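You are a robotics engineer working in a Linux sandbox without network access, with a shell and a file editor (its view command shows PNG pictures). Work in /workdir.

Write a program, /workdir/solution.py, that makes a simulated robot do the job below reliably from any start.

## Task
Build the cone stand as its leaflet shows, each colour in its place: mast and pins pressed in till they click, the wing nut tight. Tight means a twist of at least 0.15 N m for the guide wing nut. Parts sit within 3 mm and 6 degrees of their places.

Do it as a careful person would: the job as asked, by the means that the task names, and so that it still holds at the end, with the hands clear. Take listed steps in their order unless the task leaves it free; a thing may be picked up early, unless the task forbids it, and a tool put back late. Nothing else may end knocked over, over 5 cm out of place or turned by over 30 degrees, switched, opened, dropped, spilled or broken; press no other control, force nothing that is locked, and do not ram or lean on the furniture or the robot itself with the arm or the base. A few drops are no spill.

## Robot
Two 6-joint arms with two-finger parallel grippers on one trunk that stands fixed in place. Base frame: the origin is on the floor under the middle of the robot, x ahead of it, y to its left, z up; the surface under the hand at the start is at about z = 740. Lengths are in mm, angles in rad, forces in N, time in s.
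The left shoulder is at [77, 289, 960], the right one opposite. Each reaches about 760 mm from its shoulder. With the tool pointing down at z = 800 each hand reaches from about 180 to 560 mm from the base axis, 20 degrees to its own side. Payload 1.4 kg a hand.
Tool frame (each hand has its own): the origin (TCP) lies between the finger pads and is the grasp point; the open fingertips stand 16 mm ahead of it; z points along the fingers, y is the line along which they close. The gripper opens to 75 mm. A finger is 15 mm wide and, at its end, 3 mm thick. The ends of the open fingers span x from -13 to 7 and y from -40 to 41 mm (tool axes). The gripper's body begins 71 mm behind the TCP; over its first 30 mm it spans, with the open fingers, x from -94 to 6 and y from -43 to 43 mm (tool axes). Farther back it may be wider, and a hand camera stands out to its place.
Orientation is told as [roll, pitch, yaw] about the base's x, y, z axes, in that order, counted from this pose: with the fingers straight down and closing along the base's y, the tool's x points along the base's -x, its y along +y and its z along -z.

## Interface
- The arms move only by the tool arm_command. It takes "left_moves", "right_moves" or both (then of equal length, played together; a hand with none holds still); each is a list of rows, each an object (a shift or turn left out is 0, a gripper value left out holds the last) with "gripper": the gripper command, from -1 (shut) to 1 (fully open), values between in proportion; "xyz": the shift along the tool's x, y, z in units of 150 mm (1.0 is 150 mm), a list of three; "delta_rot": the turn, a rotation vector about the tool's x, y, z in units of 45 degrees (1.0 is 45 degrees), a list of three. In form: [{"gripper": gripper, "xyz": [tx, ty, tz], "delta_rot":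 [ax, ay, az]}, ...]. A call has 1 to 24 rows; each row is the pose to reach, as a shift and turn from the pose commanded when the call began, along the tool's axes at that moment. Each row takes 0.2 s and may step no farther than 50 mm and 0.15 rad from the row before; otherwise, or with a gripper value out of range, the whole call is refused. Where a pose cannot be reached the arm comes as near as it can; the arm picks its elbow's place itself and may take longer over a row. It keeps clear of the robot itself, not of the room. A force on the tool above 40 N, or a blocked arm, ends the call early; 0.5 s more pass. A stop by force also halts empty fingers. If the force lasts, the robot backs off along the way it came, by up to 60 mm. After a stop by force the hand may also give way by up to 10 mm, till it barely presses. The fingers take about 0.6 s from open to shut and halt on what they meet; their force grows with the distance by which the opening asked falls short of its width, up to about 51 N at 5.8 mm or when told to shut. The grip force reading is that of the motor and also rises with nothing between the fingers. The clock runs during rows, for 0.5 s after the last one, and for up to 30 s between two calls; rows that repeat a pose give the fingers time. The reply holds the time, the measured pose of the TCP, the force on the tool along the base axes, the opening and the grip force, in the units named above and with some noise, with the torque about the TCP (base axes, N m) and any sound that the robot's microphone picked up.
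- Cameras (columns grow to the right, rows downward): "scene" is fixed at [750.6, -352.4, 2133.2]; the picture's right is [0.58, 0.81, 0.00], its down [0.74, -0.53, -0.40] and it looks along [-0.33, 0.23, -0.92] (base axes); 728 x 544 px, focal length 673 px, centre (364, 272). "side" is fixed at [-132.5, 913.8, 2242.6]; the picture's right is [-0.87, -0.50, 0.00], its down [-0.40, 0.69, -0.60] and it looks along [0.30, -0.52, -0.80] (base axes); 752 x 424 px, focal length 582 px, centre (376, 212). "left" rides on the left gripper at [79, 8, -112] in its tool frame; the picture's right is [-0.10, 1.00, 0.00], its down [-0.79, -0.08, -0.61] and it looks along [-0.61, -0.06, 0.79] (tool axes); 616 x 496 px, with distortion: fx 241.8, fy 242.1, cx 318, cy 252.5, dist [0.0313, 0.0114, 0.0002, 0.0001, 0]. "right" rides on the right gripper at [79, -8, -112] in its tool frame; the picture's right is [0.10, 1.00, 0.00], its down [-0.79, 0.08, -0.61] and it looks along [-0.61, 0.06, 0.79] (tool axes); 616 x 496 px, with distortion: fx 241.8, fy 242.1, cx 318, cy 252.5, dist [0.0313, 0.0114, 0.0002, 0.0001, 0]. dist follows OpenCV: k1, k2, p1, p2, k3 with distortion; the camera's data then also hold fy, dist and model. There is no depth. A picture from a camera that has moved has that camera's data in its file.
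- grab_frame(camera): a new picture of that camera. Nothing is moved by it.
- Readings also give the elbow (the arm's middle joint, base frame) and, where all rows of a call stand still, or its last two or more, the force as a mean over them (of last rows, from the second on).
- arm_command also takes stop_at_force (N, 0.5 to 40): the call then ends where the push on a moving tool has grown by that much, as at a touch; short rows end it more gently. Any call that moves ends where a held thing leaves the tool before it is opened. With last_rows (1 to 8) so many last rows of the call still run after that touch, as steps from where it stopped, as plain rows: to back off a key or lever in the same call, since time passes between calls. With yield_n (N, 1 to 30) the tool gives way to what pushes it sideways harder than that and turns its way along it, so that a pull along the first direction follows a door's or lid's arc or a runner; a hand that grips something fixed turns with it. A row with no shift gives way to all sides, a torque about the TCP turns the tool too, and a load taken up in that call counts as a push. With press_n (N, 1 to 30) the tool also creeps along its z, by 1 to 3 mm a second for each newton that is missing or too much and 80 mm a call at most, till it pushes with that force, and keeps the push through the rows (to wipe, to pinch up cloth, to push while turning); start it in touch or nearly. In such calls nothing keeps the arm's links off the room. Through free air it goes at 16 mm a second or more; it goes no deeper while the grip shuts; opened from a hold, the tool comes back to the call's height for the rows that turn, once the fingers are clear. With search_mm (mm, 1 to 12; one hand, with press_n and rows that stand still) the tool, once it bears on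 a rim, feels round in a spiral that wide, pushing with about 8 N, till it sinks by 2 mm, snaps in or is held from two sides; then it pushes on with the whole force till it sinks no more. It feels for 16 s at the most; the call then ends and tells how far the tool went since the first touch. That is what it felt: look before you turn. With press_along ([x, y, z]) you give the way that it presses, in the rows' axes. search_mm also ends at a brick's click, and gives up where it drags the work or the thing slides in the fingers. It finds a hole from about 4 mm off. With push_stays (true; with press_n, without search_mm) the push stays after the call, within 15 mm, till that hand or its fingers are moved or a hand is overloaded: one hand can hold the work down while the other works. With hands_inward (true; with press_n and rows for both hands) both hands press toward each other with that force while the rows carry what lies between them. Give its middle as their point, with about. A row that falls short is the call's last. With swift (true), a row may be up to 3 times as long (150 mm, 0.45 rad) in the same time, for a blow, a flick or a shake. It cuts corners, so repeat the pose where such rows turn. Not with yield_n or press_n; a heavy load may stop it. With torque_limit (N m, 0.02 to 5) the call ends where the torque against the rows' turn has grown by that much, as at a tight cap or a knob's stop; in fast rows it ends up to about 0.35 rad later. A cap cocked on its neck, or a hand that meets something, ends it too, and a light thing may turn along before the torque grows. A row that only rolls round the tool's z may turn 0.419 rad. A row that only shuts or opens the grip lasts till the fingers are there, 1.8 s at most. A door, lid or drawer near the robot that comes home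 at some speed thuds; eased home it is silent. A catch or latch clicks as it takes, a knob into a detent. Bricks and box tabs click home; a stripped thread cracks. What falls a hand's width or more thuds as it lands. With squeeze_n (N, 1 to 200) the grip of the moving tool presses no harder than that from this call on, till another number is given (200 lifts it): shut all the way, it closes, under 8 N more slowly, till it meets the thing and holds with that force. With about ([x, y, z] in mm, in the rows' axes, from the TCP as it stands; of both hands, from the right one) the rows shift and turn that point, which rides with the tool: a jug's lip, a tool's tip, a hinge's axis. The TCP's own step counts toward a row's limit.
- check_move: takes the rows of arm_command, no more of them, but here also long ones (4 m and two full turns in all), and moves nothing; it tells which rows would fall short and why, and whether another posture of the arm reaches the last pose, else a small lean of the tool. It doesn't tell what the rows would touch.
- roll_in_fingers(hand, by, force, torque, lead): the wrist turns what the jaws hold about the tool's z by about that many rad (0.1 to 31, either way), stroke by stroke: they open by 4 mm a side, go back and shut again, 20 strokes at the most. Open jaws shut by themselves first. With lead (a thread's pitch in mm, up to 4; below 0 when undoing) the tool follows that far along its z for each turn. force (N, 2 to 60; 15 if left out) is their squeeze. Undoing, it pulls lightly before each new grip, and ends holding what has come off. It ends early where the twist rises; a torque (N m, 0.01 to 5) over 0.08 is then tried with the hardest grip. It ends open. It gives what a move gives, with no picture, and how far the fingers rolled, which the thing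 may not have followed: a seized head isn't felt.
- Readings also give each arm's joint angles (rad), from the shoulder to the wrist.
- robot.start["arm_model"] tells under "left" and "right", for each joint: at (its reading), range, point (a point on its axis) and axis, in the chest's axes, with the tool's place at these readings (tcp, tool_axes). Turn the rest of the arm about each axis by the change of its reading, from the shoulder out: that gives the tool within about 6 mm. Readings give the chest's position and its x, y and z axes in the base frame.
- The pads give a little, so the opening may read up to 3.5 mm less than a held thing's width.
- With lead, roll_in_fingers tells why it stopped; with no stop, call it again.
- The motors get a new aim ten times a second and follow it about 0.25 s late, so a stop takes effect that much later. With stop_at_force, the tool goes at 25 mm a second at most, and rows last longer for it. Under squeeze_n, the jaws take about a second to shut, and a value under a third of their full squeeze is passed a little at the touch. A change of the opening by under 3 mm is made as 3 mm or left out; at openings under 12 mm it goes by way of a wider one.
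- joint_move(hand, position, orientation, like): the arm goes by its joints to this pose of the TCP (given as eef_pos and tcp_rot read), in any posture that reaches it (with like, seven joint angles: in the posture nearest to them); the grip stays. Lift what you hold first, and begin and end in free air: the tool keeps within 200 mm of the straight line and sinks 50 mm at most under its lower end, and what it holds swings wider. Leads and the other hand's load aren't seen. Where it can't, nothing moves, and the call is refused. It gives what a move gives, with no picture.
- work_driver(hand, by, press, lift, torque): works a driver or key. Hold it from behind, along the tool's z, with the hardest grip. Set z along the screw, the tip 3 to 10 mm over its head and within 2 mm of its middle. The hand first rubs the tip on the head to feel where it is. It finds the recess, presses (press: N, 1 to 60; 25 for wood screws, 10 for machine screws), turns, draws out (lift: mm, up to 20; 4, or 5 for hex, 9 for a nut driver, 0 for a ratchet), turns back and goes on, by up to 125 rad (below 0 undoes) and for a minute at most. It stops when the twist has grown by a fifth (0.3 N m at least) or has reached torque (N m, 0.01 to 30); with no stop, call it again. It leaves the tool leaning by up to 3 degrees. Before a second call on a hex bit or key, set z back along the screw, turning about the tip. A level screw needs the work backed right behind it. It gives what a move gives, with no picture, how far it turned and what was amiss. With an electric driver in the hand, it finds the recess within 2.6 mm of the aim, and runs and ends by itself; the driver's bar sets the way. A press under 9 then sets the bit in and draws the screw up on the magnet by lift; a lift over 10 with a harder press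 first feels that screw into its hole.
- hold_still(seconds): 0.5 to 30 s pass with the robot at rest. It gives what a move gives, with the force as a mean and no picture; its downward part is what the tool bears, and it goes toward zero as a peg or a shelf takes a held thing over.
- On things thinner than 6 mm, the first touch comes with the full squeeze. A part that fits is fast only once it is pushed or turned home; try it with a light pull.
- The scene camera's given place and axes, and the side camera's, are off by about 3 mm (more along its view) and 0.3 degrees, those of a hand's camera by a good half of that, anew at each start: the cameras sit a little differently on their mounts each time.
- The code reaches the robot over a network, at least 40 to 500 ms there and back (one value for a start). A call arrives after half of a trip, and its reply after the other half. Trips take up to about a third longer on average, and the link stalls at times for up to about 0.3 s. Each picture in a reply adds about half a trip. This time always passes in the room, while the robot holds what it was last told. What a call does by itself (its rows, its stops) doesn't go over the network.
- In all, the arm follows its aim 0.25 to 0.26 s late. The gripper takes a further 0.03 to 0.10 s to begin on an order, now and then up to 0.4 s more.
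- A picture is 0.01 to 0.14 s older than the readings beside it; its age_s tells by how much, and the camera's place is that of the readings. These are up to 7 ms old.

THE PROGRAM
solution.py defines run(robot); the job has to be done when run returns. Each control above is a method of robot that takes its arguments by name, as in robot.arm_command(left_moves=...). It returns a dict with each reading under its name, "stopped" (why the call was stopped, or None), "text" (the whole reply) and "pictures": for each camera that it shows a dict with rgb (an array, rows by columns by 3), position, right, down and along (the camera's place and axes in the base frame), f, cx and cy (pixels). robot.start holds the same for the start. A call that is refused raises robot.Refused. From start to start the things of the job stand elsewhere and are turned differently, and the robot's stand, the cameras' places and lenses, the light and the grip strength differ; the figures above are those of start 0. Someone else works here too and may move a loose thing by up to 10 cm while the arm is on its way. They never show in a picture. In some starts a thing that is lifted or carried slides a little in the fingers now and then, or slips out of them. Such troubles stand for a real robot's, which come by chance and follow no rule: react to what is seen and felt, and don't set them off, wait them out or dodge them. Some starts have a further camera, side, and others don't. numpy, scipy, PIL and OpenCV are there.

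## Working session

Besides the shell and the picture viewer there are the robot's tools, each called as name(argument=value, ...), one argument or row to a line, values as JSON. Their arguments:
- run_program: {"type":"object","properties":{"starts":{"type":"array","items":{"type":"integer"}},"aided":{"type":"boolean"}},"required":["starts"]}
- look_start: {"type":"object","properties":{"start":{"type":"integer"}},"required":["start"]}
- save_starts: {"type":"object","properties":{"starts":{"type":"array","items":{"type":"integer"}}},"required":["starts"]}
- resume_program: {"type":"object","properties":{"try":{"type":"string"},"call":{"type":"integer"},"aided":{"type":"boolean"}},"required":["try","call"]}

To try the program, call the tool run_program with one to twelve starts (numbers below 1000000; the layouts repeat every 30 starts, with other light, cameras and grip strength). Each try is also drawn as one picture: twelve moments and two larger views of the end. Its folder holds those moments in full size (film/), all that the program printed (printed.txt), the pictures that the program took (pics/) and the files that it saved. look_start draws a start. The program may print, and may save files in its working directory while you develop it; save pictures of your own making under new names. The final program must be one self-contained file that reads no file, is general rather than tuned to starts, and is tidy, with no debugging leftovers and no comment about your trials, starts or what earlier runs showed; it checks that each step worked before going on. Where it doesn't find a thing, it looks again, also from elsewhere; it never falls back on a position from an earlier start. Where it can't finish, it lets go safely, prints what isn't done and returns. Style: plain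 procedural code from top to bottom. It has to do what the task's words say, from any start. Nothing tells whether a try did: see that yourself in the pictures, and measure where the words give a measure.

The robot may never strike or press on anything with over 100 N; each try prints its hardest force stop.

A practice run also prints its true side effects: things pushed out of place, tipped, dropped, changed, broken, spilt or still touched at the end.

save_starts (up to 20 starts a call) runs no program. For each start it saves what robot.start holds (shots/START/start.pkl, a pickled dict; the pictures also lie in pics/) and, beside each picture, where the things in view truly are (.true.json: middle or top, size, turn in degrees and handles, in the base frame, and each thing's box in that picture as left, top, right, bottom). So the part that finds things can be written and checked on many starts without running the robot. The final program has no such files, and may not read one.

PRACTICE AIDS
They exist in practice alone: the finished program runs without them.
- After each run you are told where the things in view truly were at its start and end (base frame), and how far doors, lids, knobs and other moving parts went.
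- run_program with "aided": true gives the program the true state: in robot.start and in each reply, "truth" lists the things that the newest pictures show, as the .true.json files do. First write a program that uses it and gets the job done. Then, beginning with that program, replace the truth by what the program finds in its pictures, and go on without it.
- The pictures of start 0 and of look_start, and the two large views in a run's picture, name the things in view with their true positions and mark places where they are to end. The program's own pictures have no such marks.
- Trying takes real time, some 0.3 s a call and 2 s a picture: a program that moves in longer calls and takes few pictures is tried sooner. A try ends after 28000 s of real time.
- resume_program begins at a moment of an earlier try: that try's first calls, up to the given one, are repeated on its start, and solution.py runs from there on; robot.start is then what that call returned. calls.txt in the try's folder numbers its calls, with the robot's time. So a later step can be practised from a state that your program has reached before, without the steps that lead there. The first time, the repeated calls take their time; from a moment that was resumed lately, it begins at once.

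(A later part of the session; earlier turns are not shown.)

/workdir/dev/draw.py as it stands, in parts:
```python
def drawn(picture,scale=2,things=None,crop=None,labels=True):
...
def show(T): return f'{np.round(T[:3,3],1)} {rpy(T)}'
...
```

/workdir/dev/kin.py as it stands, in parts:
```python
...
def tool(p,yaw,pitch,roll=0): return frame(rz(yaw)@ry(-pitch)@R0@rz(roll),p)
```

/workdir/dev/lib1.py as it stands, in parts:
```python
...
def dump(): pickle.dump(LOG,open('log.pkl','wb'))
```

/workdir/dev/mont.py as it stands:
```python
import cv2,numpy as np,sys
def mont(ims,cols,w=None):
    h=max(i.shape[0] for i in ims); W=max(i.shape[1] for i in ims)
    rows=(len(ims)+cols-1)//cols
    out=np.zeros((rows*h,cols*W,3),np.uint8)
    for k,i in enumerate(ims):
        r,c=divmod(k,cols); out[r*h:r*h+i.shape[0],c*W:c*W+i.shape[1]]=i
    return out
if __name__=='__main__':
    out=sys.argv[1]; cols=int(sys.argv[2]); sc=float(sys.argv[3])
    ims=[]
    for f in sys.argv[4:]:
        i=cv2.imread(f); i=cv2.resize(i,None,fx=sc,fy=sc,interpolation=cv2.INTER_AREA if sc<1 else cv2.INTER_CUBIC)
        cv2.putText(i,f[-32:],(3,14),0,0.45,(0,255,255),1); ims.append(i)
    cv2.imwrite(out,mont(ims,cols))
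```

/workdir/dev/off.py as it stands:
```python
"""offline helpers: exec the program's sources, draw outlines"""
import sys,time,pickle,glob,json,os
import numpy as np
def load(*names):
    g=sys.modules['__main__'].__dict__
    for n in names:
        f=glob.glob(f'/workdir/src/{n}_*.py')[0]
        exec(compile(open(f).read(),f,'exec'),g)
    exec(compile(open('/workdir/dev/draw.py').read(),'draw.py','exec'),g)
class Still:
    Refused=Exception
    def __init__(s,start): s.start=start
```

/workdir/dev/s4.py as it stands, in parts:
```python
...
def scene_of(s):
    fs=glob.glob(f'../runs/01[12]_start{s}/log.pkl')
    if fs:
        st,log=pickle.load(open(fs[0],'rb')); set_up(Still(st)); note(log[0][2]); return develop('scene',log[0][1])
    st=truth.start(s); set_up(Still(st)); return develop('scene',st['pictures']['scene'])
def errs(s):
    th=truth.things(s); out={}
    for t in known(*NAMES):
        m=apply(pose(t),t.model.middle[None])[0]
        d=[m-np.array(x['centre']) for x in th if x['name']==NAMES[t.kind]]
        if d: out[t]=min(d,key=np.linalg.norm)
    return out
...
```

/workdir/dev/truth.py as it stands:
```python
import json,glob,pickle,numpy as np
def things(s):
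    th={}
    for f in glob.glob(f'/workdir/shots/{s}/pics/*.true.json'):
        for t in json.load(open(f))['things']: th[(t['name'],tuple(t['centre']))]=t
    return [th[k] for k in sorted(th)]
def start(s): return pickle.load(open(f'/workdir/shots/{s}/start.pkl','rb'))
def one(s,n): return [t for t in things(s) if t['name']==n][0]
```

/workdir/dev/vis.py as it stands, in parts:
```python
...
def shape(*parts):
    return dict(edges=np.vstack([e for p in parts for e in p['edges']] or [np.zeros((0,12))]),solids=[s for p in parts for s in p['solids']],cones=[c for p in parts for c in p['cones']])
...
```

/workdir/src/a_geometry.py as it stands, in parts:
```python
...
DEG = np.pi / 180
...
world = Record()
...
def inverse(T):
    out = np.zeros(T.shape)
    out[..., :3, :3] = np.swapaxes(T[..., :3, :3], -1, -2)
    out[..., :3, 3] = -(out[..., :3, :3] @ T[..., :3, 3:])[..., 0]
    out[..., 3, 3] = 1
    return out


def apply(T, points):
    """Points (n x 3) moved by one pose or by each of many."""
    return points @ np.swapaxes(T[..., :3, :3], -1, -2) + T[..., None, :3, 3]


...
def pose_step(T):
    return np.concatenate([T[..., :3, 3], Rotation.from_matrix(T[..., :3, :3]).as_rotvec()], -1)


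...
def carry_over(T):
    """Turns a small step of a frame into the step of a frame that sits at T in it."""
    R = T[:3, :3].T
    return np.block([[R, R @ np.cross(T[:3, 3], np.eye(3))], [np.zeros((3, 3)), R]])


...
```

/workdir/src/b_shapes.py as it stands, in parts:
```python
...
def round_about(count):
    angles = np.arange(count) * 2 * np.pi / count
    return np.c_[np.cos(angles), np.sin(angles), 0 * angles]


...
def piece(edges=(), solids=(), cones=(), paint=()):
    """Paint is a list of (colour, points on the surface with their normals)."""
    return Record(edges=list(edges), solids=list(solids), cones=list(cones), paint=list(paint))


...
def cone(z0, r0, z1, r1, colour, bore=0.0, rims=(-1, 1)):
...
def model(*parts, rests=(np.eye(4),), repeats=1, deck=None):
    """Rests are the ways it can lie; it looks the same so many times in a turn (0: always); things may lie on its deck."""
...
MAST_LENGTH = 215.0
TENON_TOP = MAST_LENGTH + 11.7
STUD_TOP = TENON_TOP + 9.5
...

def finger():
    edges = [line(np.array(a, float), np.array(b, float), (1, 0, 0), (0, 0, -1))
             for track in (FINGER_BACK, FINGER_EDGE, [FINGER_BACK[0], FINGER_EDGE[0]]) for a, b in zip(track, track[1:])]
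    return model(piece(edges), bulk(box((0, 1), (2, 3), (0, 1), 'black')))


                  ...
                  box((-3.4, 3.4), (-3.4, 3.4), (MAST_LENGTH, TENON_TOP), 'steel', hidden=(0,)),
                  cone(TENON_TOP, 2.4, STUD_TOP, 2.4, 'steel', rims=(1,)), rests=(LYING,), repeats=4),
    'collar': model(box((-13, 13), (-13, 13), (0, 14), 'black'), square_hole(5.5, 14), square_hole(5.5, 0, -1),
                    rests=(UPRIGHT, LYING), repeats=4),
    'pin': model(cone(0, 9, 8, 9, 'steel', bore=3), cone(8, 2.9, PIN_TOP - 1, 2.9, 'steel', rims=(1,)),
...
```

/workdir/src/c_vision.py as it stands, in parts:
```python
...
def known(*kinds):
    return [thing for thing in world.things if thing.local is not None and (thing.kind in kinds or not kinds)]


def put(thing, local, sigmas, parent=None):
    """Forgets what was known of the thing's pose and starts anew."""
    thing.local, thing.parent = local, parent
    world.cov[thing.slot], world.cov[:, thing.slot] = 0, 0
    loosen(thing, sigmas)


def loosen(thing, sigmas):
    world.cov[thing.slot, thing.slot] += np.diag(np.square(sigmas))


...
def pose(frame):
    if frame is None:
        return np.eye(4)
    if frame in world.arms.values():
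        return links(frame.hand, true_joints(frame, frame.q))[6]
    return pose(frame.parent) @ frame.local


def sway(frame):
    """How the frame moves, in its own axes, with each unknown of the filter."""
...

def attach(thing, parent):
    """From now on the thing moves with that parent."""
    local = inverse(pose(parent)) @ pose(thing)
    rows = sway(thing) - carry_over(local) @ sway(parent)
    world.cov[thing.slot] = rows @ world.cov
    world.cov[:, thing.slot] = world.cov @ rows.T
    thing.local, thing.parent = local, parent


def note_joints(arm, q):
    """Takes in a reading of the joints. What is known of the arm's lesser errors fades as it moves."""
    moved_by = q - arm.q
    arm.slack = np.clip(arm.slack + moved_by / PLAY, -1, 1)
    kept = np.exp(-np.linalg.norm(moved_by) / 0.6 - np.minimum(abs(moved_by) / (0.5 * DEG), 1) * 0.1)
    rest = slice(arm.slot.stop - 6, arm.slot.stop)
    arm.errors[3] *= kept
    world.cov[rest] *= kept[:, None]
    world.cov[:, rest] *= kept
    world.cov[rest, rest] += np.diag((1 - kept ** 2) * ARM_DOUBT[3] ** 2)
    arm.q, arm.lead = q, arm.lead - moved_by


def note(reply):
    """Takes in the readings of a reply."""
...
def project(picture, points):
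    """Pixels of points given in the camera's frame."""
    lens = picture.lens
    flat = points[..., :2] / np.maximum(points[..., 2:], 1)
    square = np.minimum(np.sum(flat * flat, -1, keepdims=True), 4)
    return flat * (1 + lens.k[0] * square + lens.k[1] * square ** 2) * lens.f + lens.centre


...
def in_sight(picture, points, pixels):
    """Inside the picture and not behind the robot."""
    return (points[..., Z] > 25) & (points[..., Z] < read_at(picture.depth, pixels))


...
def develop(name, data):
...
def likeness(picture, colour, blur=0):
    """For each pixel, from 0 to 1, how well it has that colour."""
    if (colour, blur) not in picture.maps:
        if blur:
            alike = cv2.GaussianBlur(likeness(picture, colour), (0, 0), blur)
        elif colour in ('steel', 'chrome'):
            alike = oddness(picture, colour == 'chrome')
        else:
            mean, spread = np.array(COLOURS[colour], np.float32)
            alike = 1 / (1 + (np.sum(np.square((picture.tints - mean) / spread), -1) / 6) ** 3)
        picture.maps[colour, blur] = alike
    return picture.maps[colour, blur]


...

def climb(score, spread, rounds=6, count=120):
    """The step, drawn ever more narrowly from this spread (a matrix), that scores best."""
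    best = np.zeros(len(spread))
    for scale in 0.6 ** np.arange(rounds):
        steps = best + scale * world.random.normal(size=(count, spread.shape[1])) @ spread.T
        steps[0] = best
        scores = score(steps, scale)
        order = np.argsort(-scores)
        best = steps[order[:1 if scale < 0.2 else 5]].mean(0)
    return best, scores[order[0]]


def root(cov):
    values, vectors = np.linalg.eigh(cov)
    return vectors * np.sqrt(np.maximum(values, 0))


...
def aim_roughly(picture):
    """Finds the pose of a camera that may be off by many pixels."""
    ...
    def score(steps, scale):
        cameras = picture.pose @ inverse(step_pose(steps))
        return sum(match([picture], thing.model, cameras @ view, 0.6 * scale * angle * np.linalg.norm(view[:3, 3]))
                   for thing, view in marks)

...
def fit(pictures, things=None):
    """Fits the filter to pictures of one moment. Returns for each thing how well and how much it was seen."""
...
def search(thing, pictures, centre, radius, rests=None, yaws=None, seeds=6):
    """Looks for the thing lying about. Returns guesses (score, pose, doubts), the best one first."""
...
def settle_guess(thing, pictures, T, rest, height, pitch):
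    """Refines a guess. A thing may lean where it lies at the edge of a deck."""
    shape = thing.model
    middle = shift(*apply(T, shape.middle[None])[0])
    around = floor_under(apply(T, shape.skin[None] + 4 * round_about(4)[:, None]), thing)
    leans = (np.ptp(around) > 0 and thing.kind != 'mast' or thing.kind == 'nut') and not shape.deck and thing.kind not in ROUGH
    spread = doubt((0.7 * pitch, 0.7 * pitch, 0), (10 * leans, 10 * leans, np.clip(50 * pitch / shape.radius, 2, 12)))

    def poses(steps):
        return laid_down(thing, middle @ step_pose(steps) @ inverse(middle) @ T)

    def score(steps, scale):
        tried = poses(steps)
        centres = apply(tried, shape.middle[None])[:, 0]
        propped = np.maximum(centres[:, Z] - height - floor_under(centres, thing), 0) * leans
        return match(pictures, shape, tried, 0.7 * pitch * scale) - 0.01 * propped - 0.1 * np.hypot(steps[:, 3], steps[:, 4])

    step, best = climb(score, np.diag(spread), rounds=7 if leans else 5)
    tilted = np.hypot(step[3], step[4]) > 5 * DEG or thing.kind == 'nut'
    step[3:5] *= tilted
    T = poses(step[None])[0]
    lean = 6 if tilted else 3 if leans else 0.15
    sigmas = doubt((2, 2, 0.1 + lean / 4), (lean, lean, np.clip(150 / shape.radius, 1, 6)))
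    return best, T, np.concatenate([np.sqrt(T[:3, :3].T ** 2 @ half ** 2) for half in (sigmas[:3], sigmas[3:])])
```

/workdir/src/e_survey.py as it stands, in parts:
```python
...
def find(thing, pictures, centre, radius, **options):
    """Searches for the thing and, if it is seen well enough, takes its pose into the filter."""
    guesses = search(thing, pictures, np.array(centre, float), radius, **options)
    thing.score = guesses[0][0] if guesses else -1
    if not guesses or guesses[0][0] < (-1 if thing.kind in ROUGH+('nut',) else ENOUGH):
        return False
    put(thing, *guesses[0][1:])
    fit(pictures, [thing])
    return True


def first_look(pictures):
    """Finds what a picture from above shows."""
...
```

View /tmp/m.png

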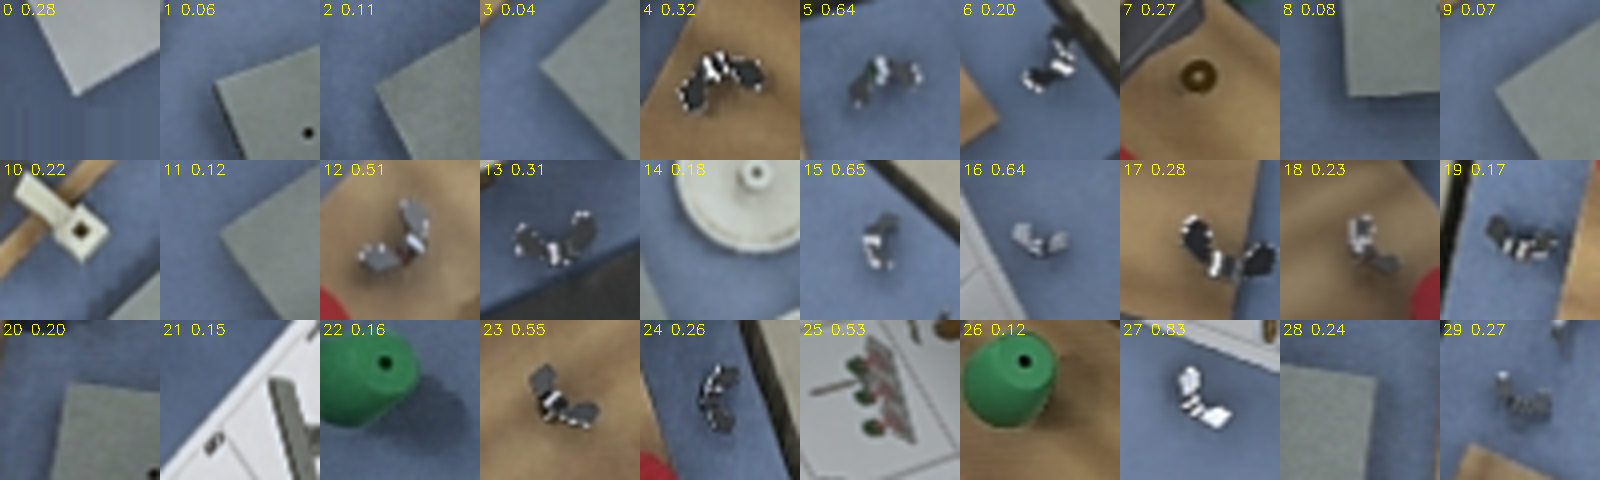

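```bash
cd /workdir/dev; cat > s7.py <<'EOF'
from off import *
load('a','b','c','d','e')
exec(open('s4.py').read().split("if __name__")[0].split("load('a','b','c','d','e')")[1])
from mont import mont
for s in map(int,sys.argv[1:]):
    pic=scene_of(s); first_look([pic]); fit([pic])
    st,log=pickle.load(open(glob.glob(f'../runs/01[12]_start{s}/log.pkl')[0],'rb'))
    ims=[]
    for e in log[1:]:
        note(e[2]); t0=time.time(); p=develop(e[0],e[1]); before=p.pose; aim_roughly(p); rough=p.pose; V=fit([p])
        d=pose_step(inverse(before)@p.pose); d2=pose_step(inverse(rough)@p.pose)
        print(e[0],'%.1fs'%(time.time()-t0),'moved %.1fmm %.2fdeg'%(np.linalg.norm(d[:3]),np.linalg.norm(d[3:])/DEG),'(%.2f)'%(np.linalg.norm(d2[3:])/DEG),' '.join('%s%d'%(t.kind[:3],q*10) for t,(q,a) in V.items()))
        ims.append(drawn(p,1.3,labels=False)[:400])
    E=errs(s); A=np.array(list(E.values())); print(s,'err mean',A.mean(0).round(1),'max dev',abs(A-A.mean(0)).max(0).round(1), 'tool',[show(a.tool.local) for a in world.arms.values()])
    cv2.imwrite(f'/tmp/h{s}.png',mont(ims,2))
    world.robot=None; pickle.dump(world.__dict__,open(f'/tmp/w{s}.pkl','wb'))
EOF
OMP_NUM_THREADS=1 python3 s7.py 24 12 29
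```

```text
left 1.4s moved 11.0mm 4.97deg (0.47) bas8 boa8 pin8 pin8 pin8 gui9 hol8 hol7 dis8 dis8 blu7 col7 fin8 fin8
left 1.7s moved 7.4mm 0.61deg (0.59) bas8 boa8 pin7 pin7 pin6 pad8 pad8 pad8 was8 rac8 mas7 gui6 hol8 hol8 dis9 dis8 dis8 blu6 nut7 fin8 fin8
left 0.2s moved 5.1mm 0.60deg (0.60) bas8 boa8 rac7 mas5 gui6 dis8 dis8 dis8 gol7 blu7 whi6 col7 fin7 fin8
left 0.1s moved 1.2mm 0.41deg (0.41) bas8 dis8 dis9 blu7 fin8 fin8
right 1.7s moved 17.6mm 5.02deg (0.43) bas8 boa8 pin8 pin8 pin8 gui8 hol8 hol7 hol8 dis8 dis8 blu8 col8 fin8 fin7
right 0.3s moved 3.6mm 0.54deg (0.54) bas8 boa8 pin8 pin8 pin8 pad9 rac7 mas7 gui7 hol7 hol6 dis8 dis9 dis8 gol7 blu8 whi6 col8 fin8 fin8
right 0.2s moved 2.0mm 0.41deg (0.41) bas8 boa8 pin8 pin8 pad8 pad8 pad8 was8 rac8 mas7 gui7 hol8 hol8 hol8 dis9 dis9 col8 nut7 fin8 fin8
right 0.1s moved 2.6mm 0.85deg (0.85) bas8 boa8 pin8 pin8 pin8 pad9 pad8 hol8 hol7 hol7 col8 nut7 fin8 fin8
24 err mean [ 1.5  9.5 -0. ] max dev [2.  1.2 1. ] tool ['[0.2 2.9 1.5] [ 1.4 -0.3 -1.4]', '[-0.   4.6 -0.1] [1.1 0.1 0.5]']
left 1.6s moved 13.7mm 3.36deg (0.98) bas8 boa8 pin8 pin8 pin8 pad8 rac8 mas9 gui8 hol8 hol8 dis8 dis8 dis9 gol6 blu8 whi6 col8 nut7 fin8 fin8
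left 0.3s moved 5.7mm 0.49deg (0.49) bas8 boa8 pad8 pad8 pad8 was7 rac8 mas8 gui7 hol8 hol6 dis8 dis8 dis8 gol6 blu7 col8 nut7 fin8 fin8
left 0.2s moved 1.9mm 0.47deg (0.47) bas8 boa8 pin8 rac7 mas7 gui8 hol9 dis8 dis8 dis8 gol7 blu8 whi6 col8 fin8 fin8
left 0.1s moved 1.3mm 0.50deg (0.50) bas8 dis8 dis8 gol7 blu8 whi7 fin8 fin8
right 1.7s moved 11.1mm 3.59deg (1.12) bas8 boa8 pin8 pin8 pin8 pad9 pad8 pad8 rac8 mas8 gui8 hol6 hol8 hol8 dis8 dis8 dis9 gol8 blu8 col8 nut7 fin8 fin8
right 0.3s moved 3.8mm 0.46deg (0.46) bas8 boa8 pin8 pin8 pad8 rac7 mas8 gui7 hol6 hol8 dis8 dis8 dis8 gol6 blu8 whi7 col9 nut7 fin8 fin8
right 0.3s moved 1.4mm 0.42deg (0.42) bas8 boa8 pin8 pin8 pad8 pad8 pad8 was8 rac8 mas7 gui7 hol8 hol8 hol8 dis8 dis8 dis9 gol8 blu8 col8 nut7 fin8 fin8
right 0.2s moved 3.1mm 1.17deg (1.17) bas8 boa8 pin8 pin8 pin8 pad8 pad8 pad8 rac6 gui8 hol7 hol8 hol8 dis8 nut7 fin8 fin8
12 err mean [ 1.6 -7.2  0.1] max dev [3.9 2.9 1.6] tool ['[-0.1 -3.1 -1.3] [-0.1  0.8 -0.2]', '[-1.2  1.  -1. ] [-0.3  0.2 -0.9]']
left 1.5s moved 11.3mm 5.15deg (0.34) bas8 boa8 pin8 pin8 pin7 pad9 gui7 hol8 hol8 dis8 dis8 dis9 gol8 blu7 col7 fin8 fin8
left 1.5s moved 3.5mm 0.59deg (0.25) bas8 boa8 pin0 pin6 pad8 pad7 pad8 was8 mas7 gui7 hol8 hol8 dis8 dis8 dis8 gol7 blu7 col7 nut8 fin8 fin8
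left 0.2s moved 3.6mm 0.84deg (0.84) bas8 boa6 pin7 mas8 gui7 hol7 dis9 dis9 dis8 gol8 blu7 whi7 fin8 fin8
left 0.1s moved 2.8mm 0.45deg (0.45) bas8 dis8 dis8 gol7 blu7 fin8 fin8
right 1.5s moved 4.4mm 2.52deg (0.28) bas8 boa8 pin8 pin8 pin8 pad9 pad9 pad8 gui8 hol8 hol8 dis8 dis7 dis8 gol8 blu7 col8 fin8 fin7
right 0.2s moved 6.6mm 0.90deg (0.90) bas8 boa8 pin8 pin8 pin8 pad8 mas8 gui8 hol7 hol6 dis8 dis7 dis8 gol7 whi8 fin8 fin8
right 0.2s moved 3.3mm 0.31deg (0.31) bas8 boa8 pin8 pin8 pad9 pad8 pad8 was8 mas8 gui8 hol8 hol7 hol7 dis8 dis8 dis8 blu8 col8 nut8 fin8 fin8
right 0.1s moved 1.0mm 0.77deg (0.77) bas8 boa8 pin8 pin8 pin8 pad8 pad8 pad8 hol8 hol8 col9 fin8 fin8
29 err mean [-0.9  1.1 -0.9] max dev [ 1.9  3.6 10.5] tool ['[-1.7  0.6  4.6] [-0.   0.1 -1.5]', '[-0.1  1.6 -2.3] [ 0.5  0.4 -1.5]']
```

View /tmp/h24.png

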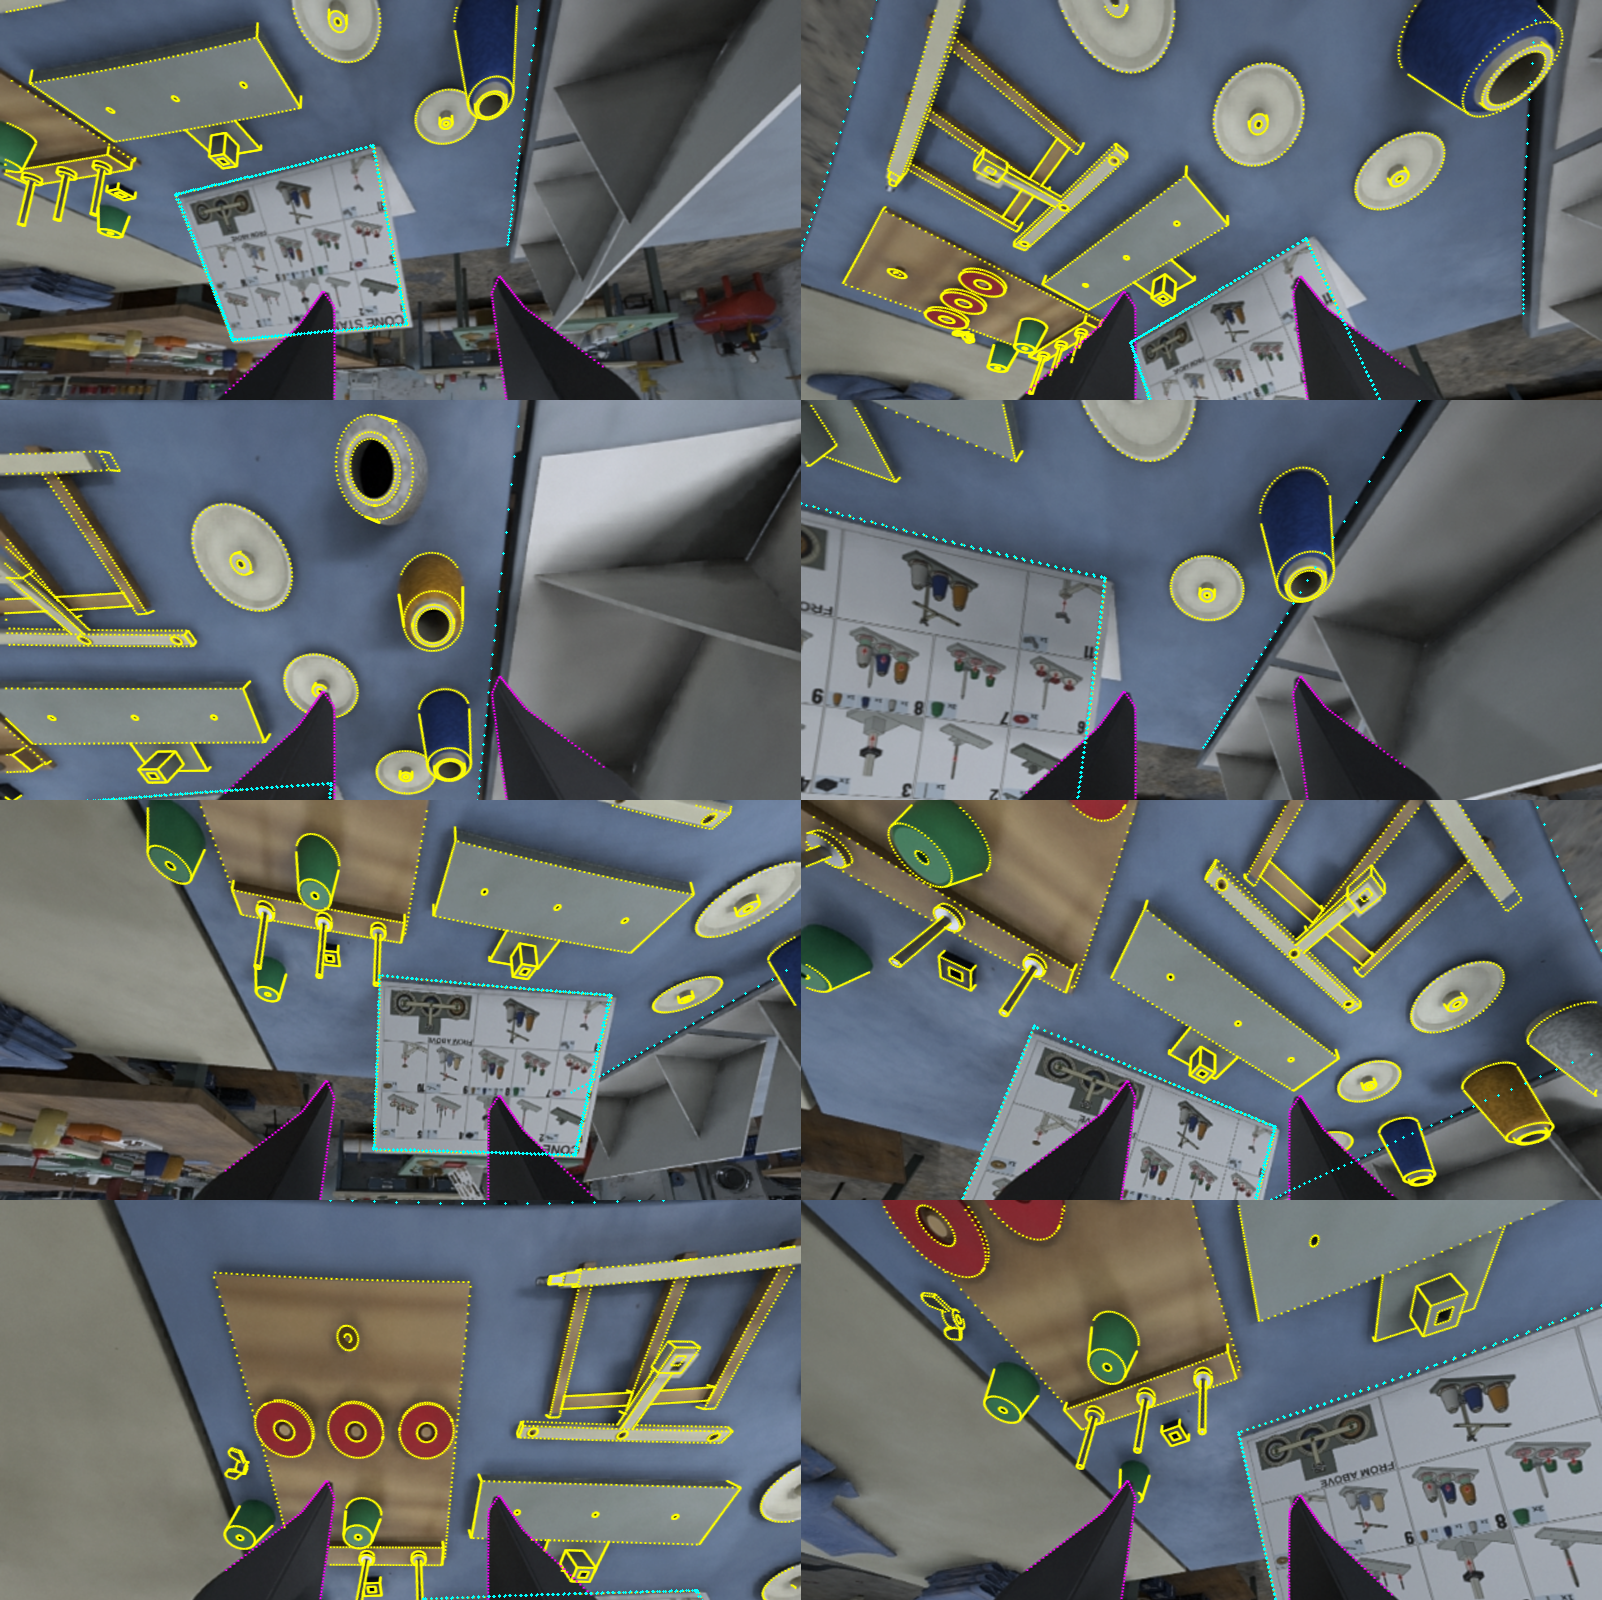

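```bash
cd /workdir; python3 - <<'EOF'
p='/workdir/src/c_vision.py'; s=open(p).read()
old=s[s.index("def attach("):s.index("def note_joints(")]
new='''def tie(thing, rows):
    """Makes the error of the thing's pose the one that these rows give."""
    world.cov[thing.slot] = rows @ world.cov
    world.cov[:, thing.slot] = world.cov @ rows.T


def attach(thing, parent):
    """From now on the thing moves with that parent."""
    local = inverse(pose(parent)) @ pose(thing)
    tie(thing, sway(thing) - carry_over(local) @ sway(parent))
    thing.local, thing.parent = local, parent


def put_seen(thing, T, sigmas, camera):
    """Like put, for a thing that this camera saw lying on the table: it shares the camera's error."""
    ray = T[:3, 3] - pose(camera)[:3, 3]
    level = np.diag([1.0, 1, 1, 0, 0, 1])
    level[:3, Z] -= ray / ray[Z]
    to_base = np.kron(np.eye(2), T[:3, :3])
    thing.local, thing.parent = T, None
    tie(thing, to_base.T @ level @ to_base @ carry_over(inverse(pose(camera)) @ T) @ sway(camera))
    loosen(thing, sigmas)


'''
s=s.replace(old,new)
s=s.replace("""        elif colour in ('steel', 'chrome'):""","""        elif colour.startswith('not '):
            alike = 1 - likeness(picture, colour[4:])
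        elif colour in ('steel', 'chrome'):""")
old=s[s.index("def climb("):s.index("def root(")]
new='''def climb(score, spread, rounds=6, count=120):
    """The step, drawn ever more narrowly from this spread (a matrix), that scores best."""
    best = np.zeros(len(spread))
    for scale in np.geomspace(1, 0.06, rounds):
        steps = best + scale * world.random.normal(size=(count, spread.shape[1])) @ spread.T
        steps[0] = best
        scores = score(steps, scale)
        order = np.argsort(-scores)
        best = steps[order[:1 if scale < 0.07 else 4]].mean(0)
    return best, scores[order[0]]


'''
s=s.replace(old,new)
s=s.replace("step, best = climb(score, np.diag(spread), rounds=7 if leans else 5)","step, best = climb(score, np.diag(spread), rounds=12 if leans else 6)")
s=s.replace("- 0.01 * propped - 0.1 * np.hypot","- 0.005 * propped - 0.08 * np.hypot")
open(p,'w').write(s)
p='/workdir/src/b_shapes.py'; s=open(p).read()
s=s.replace("""cone(TENON_TOP, 2.4, STUD_TOP, 2.4, 'steel', rims=(1,)), rests""","""cone(TENON_TOP, 2.4, STUD_TOP, 2.4, 'steel', rims=(1,)),
                  bands('cream', (2, 5, MAST_LENGTH - 5, MAST_LENGTH - 2)),
                  bands('not cream', (-5, -2, MAST_LENGTH + 2, MAST_LENGTH + 5)), rests""")
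s=s.replace('''def finger():''','''def bands(colour, heights):
    """Spots of paint round the mast, which tell where it ends."""
    return piece(paint=[(colour, np.vstack([np.c_[5 * round_about(4) + (0, 0, z), round_about(4)] for z in heights]))])


def finger():''')
open(p,'w').write(s)
p='/workdir/src/e_survey.py'; s=open(p).read()
s=s.replace("put(thing, *guesses[0][1:])","put_seen(thing, *guesses[0][1:], pictures[-1].camera)")
open(p,'w').write(s)
p='/workdir/dev/s7.py'; s=open(p).read()
s=s.replace("    ims=[]\n","    ims=[];PP=[]\n").replace("        ims.append(","        PP.append(p)\n        ims.append(")
s=s.replace("    cv2.imwrite(f'/tmp/h{s}.png',mont(ims,2))\n","""    cv2.imwrite(f'/tmp/h{s}.png',mont(ims,2))
    th=truth.things(s)
    for t in known('guide','holder','collar','nut','mast'):
        m=apply(pose(t),t.model.middle[None])
        def vis(p):
            P=apply(inverse(p.pose),apply(pose(t),t.model.skin)); return in_sight(p,P,project(p,P)).mean()/np.linalg.norm(P.mean(0))**.5
        P2=sorted(PP,key=vis)[-2:]; t0=time.time(); old=pose(t)
        g=search(t,P2,m[0],12,seeds=4)
        tr=[x for x in th if x['name']==NAMES.get(t.kind)]; tr=min(tr,key=lambda x:np.linalg.norm(x['centre']-m[0])) if tr else {}
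        print('  ',t.kind,'%.1fs'%(time.time()-t0),[round(x[0],2) for x in g],show(old),'->',show(g[0][1]),'tilt %.0f'%(np.arccos(g[0][1][2,2])/DEG),'true',tr.get('tilt'),tr.get('yaw'))
""").replace("        print(e[0],","        os.environ.get('V') and print(e[0],")
open(p,'w').write(s)
EOF
cd dev; OMP_NUM_THREADS=1 python3 s7.py 24 12 29 19 11
```

```text
24 err mean [ 1.4 -1.7 -0.5] max dev [4.4 2.4 6.9] tool ['[-0.4  0.9  1.3] [ 0.6 -0.1 -0.9]', '[-1.2  2.7 -0.9] [-0.2  0.2  1.5]']
   mast 1.1s [np.float64(0.76), np.float64(0.72), np.float64(0.71), np.float64(0.64)] [ 245.2 -208.4  757. ] [ 8.990e+01  1.000e-01 -1.779e+02] -> [238.5   8.5 757. ] [90.   0.   1.9] tilt 90 true None None
   guide 1.2s [np.float64(0.64), np.float64(0.26), np.float64(0.21), np.float64(0.17)] [ 295.5 -105.2  749.9] [ -1.7  -0.6 179.4] -> [297.1 -99.4 760.8] [  3.8  -9.6 176.8] tilt 10 true 22 89.0
   holder 0.5s [np.float64(0.81), np.float64(0.58), np.float64(0.57), np.float64(0.57)] [ 651.3 -483.1  740. ] [0.  0.  6.1] -> [ 652.9 -476.8  740. ] [0. 0. 1.] tilt 0 true 0 -66.0
   holder 0.6s [np.float64(0.97), np.float64(0.7), np.float64(0.65), np.float64(0.56)] [ 477.  -524.6  739.5] [3.  2.8 3.8] -> [ 478.8 -526.5  740. ] [ 0.   0.  -0.1] tilt 0 true 0 77.0
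   holder 0.5s [np.float64(0.9), np.float64(0.58), np.float64(0.57), np.float64(0.56)] [ 472. -390.  748.] [0.1 0.1 6.6] -> [ 472.3 -389.9  748. ] [ 0.   0.  -5.7] tilt 0 true 0 85.0
   collar 0.6s [np.float64(0.77), np.float64(0.72), np.float64(0.55), np.float64(0.55)] [ 599.1 -387.7  740. ] [-0.   0.   2.1] -> [ 599.4 -387.8  740. ] [0.  0.  2.8] tilt 0 true 0 -177.0
   nut 1.1s [np.float64(0.13), np.float64(0.12), np.float64(-0.07), np.float64(-0.07)] [ 411.5 -517.8  747.2] [ 78.6  -2.3 -23.8] -> [ 412.7 -518.9  748.1] [ 97.3  -1.  -22.4] tilt 97 true None None
12 err mean [-1.5 -4.   0.1] max dev [1.8 2.  1.5] tool ['[-0.4 -2.5  0.2] [-0.2  0.6 -0.9]', '[-1.3  0.8 -0. ] [-0.2  0.1 -0.7]']
   mast 1.1s [np.float64(0.93), np.float64(0.8), np.float64(0.33), np.float64(0.12)] [353.2  19.1 757. ] [90.  -0.2  0. ] -> [353.6  20.3 757. ] [90.   0.  -0.2] tilt 90 true None None
   guide 1.0s [np.float64(0.64), np.float64(0.24), np.float64(0.16), np.float64(0.15)] [ 458.8 -132.3  746.1] [-0.   5.5 -3.1] -> [ 459.7 -132.6  752. ] [ 0.   0.  -2.9] tilt 0 true 6 -93.0
   holder 0.5s [np.float64(0.95), np.float64(0.65), np.float64(0.63), np.float64(0.54)] [ 472.7 -551.3  740. ] [ 0.1  0.1 10.7] -> [ 472.8 -550.9  740. ] [ 0.   0.  -1.2] tilt 0 true 0 4.0
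   holder 0.5s [np.float64(0.47), np.float64(0.39), np.float64(0.38), np.float64(0.36)] [ 553.4 -391.4  748. ] [ 0.   0.1 -3. ] -> [ 537.1 -380.4  770. ] [97.   0.  56.9] tilt 97 true 0 -66.0
   holder 0.5s [np.float64(0.63), np.float64(0.62), np.float64(0.5), np.float64(0.46)] [ 713.8 -417.   740. ] [0.  0.1 1.7] -> [ 735.9 -427.8  762. ] [  97.    0. -121.] tilt 97 true 0 -16.0
   collar 0.5s [np.float64(0.85), np.float64(0.82), np.float64(0.49), np.float64(0.48)] [431.3  30.4 740. ] [ 0.  0. 70.] -> [433.7  30.8 740. ] [  0.    0.  -19.8] tilt 0 true 0 -109.0
   nut 1.0s [np.float64(0.32), np.float64(0.14), np.float64(0.14), np.float64(0.1)] [ 528.7 -338.3  755.5] [  91.1    1.9 -179.2] -> [ 528.1 -338.2  755.7] [ 94.3   2.5 178.2] tilt 94 true None None
29 err mean [-1.5 -3.5 -0.8] max dev [ 3.6  4.5 10.5] tool ['[-1.3 -0.1  3.6] [ 0.1  0.3 -1.1]', '[ 0.5  1.  -1.9] [ 0.4 -0.  -1.1]']
   mast 1.0s [np.float64(0.85), np.float64(0.75), np.float64(0.0), np.float64(0.0)] [281.2  28.3 745.1] [89.8  0.   8.1] -> [283.7  28.9 745. ] [90.   0.   8.1] tilt 90 true None None
   guide 0.8s [np.float64(0.51), np.float64(0.17), np.float64(0.09), np.float64(0.02)] [417.5 -71.  740.5] [0.1 0.3 8.1] -> [421. -68. 740.] [0. 0. 9.] tilt 0 true 0 -82.0
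   holder 0.5s [np.float64(0.84), np.float64(0.76), np.float64(0.75), np.float64(0.64)] [ 684.3 -404.1  740. ] [ 0.   0.  -0.2] -> [ 686.2 -402.3  740. ] [0.  0.  3.8] tilt 0 true 0 99.0
   holder 0.5s [np.float64(0.6), np.float64(0.58), np.float64(0.49), np.float64(0.48)] [ 509.4 -413.5  748. ] [-0.   0.  -3.6] -> [ 509.4 -413.7  748. ] [ 0.   0.  -6.3] tilt 0 true 0 -12.0
   holder 0.7s [np.float64(0.65), np.float64(0.49), np.float64(0.47), np.float64(0.45)] [ 311.4 -328.3  747.8] [-1.5  0.2 -0.5] -> [ 312.8 -327.3  748. ] [ 0.   0.  -0.4] tilt 0 true 0 126.0
   collar 0.7s [np.float64(0.6), np.float64(0.58), np.float64(0.46), np.float64(0.44)] [ 541.2 -518.3  741. ] [-4.  -0.8 41.2] -> [ 532.8 -514.   757.9] [ 77.2  35.4 130.9] tilt 80 true 0 -47.0
   nut 1.1s [np.float64(-0.02), np.float64(-0.02), np.float64(-0.05), np.float64(-0.07)] [ 310.1 -256.5  745.8] [  90.5   -4.1 -176.7] -> [ 312.6 -255.9  747.4] [  92.5   -4.4 -172.5] tilt 92 true None None
19 err mean [-6.8  1.6  0. ] max dev [2.1 1.9 0.5] tool ['[ 0.3 -0.7  0.8] [ 0.1  0.3 -0.1]', '[-1.1  1.7 -0.6] [-0.1  0.1  0.2]']
   mast 1.4s [np.float64(0.55), np.float64(0.44), np.float64(-0.0), np.float64(-0.05)] [245.5  65.  757. ] [90.   0.1  0.8] -> [248.9  65.7 757. ] [90.   0.   0.8] tilt 90 true None None
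   guide 1.6s [np.float64(0.74), np.float64(0.25), np.float64(0.25), np.float64(0.15)] [367.2 -51.3 752. ] [-0.1  0.1  0.7] -> [366.4 -49.8 752. ] [0.  0.  0.4] tilt 0 true 0 -89.0
   holder 0.8s [np.float64(0.87), np.float64(0.86), np.float64(0.52), np.float64(0.5)] [ 456.9 -284.3  748. ] [0.1 0.1 0.6] -> [ 456.1 -283.1  748. ] [0.  0.  3.9] tilt 0 true 0 -88.0
   holder 0.7s [np.float64(0.62), np.float64(0.62), np.float64(0.5), np.float64(0.5)] [ 703.1 -350.9  740. ] [0.  0.  0.2] -> [ 682.  -345.4  762. ] [97.   0.  75.3] tilt 97 true 0 -63.0
   holder 0.7s [np.float64(0.79), np.float64(0.7), np.float64(0.58), np.float64(0.54)] [ 650.1 -276.3  740. ] [0.  0.  1.6] -> [ 649.  -275.6  740. ] [0.  0.  1.6] tilt 0 true 0 -66.0
   collar 0.6s [np.float64(0.64), np.float64(0.48), np.float64(0.48), np.float64(0.43)] [ 606.9 -405.1  740. ] [ 0.  -0.  98.3] -> [ 606.9 -405.   740. ] [0.  0.  6.8] tilt 0 true 0 -171.0
   nut 1.0s [np.float64(0.01), np.float64(-0.11), np.float64(-0.12), np.float64(-0.12)] [ 423.5 -466.1  747.7] [ 88.    3.1 -93.8] -> [ 424.5 -466.2  747.4] [ 92.4  -1.5 -95.4] tilt 92 true None None
11 err mean [-1.  -3.7  0.1] max dev [1.6 1.3 0.5] tool ['[-1.7 -1.   0.9] [-0.4  0.  -0.4]', '[ 0.2  1.4 -1.2] [-0.5  0.3  0.3]']
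   mast 1.3s [np.float64(0.59), np.float64(0.54), np.float64(0.49), np.float64(0.42)] [209.4 182.2 757. ] [90.  -0.  -2.5] -> [210.9 182.2 757. ] [90.   0.  -2.1] tilt 90 true None None
   guide 1.1s [np.float64(0.79), np.float64(0.25), np.float64(0.2), np.float64(0.15)] [324.2  59.  751.8] [-0.2 -0.  -2.5] -> [326.2  59.  752. ] [ 0.  0. -2.] tilt 0 true 0 -92.0
   holder 0.5s [np.float64(1.01), np.float64(0.91), np.float64(0.7), np.float64(0.61)] [ 591.9 -238.   740. ] [ 0.   0.1 -4.3] -> [ 591.8 -237.6  740. ] [0.  0.  0.5] tilt 0 true 0 154.0
   holder 0.5s [np.float64(0.94), np.float64(0.88), np.float64(0.79), np.float64(0.54)] [ 559.9 -160.3  740. ] [-0.   0.1 -1.8] -> [ 560.  -160.4  740. ] [ 0.   0.  -4.1] tilt 0 true 0 25.0
   holder 0.6s [np.float64(0.9), np.float64(0.62), np.float64(0.56), np.float64(0.52)] [ 236.9 -245.2  748.1] [ 0.   0.  -8.8] -> [ 237.  -244.4  748. ] [0.  0.  1.8] tilt 0 true 0 -17.0
   collar 1.0s [np.float64(0.5), np.float64(0.44), np.float64(0.41), np.float64(0.32)] [ 209.5 -144.4  748.7] [-15.5   0.5  22.8] -> [ 209.2 -142.1  748. ] [ 0.   0.  21.3] tilt 0 true 0 -67.0
   nut 1.2s [np.float64(-0.03), np.float64(-0.04), np.float64(-0.08), np.float64(-0.14)] [426.1 206.4 776.9] [171.   -7.3 126.4] -> [424.7 217.8 771.6] [170.1  -2.6 153.4] tilt 170 true None None
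```

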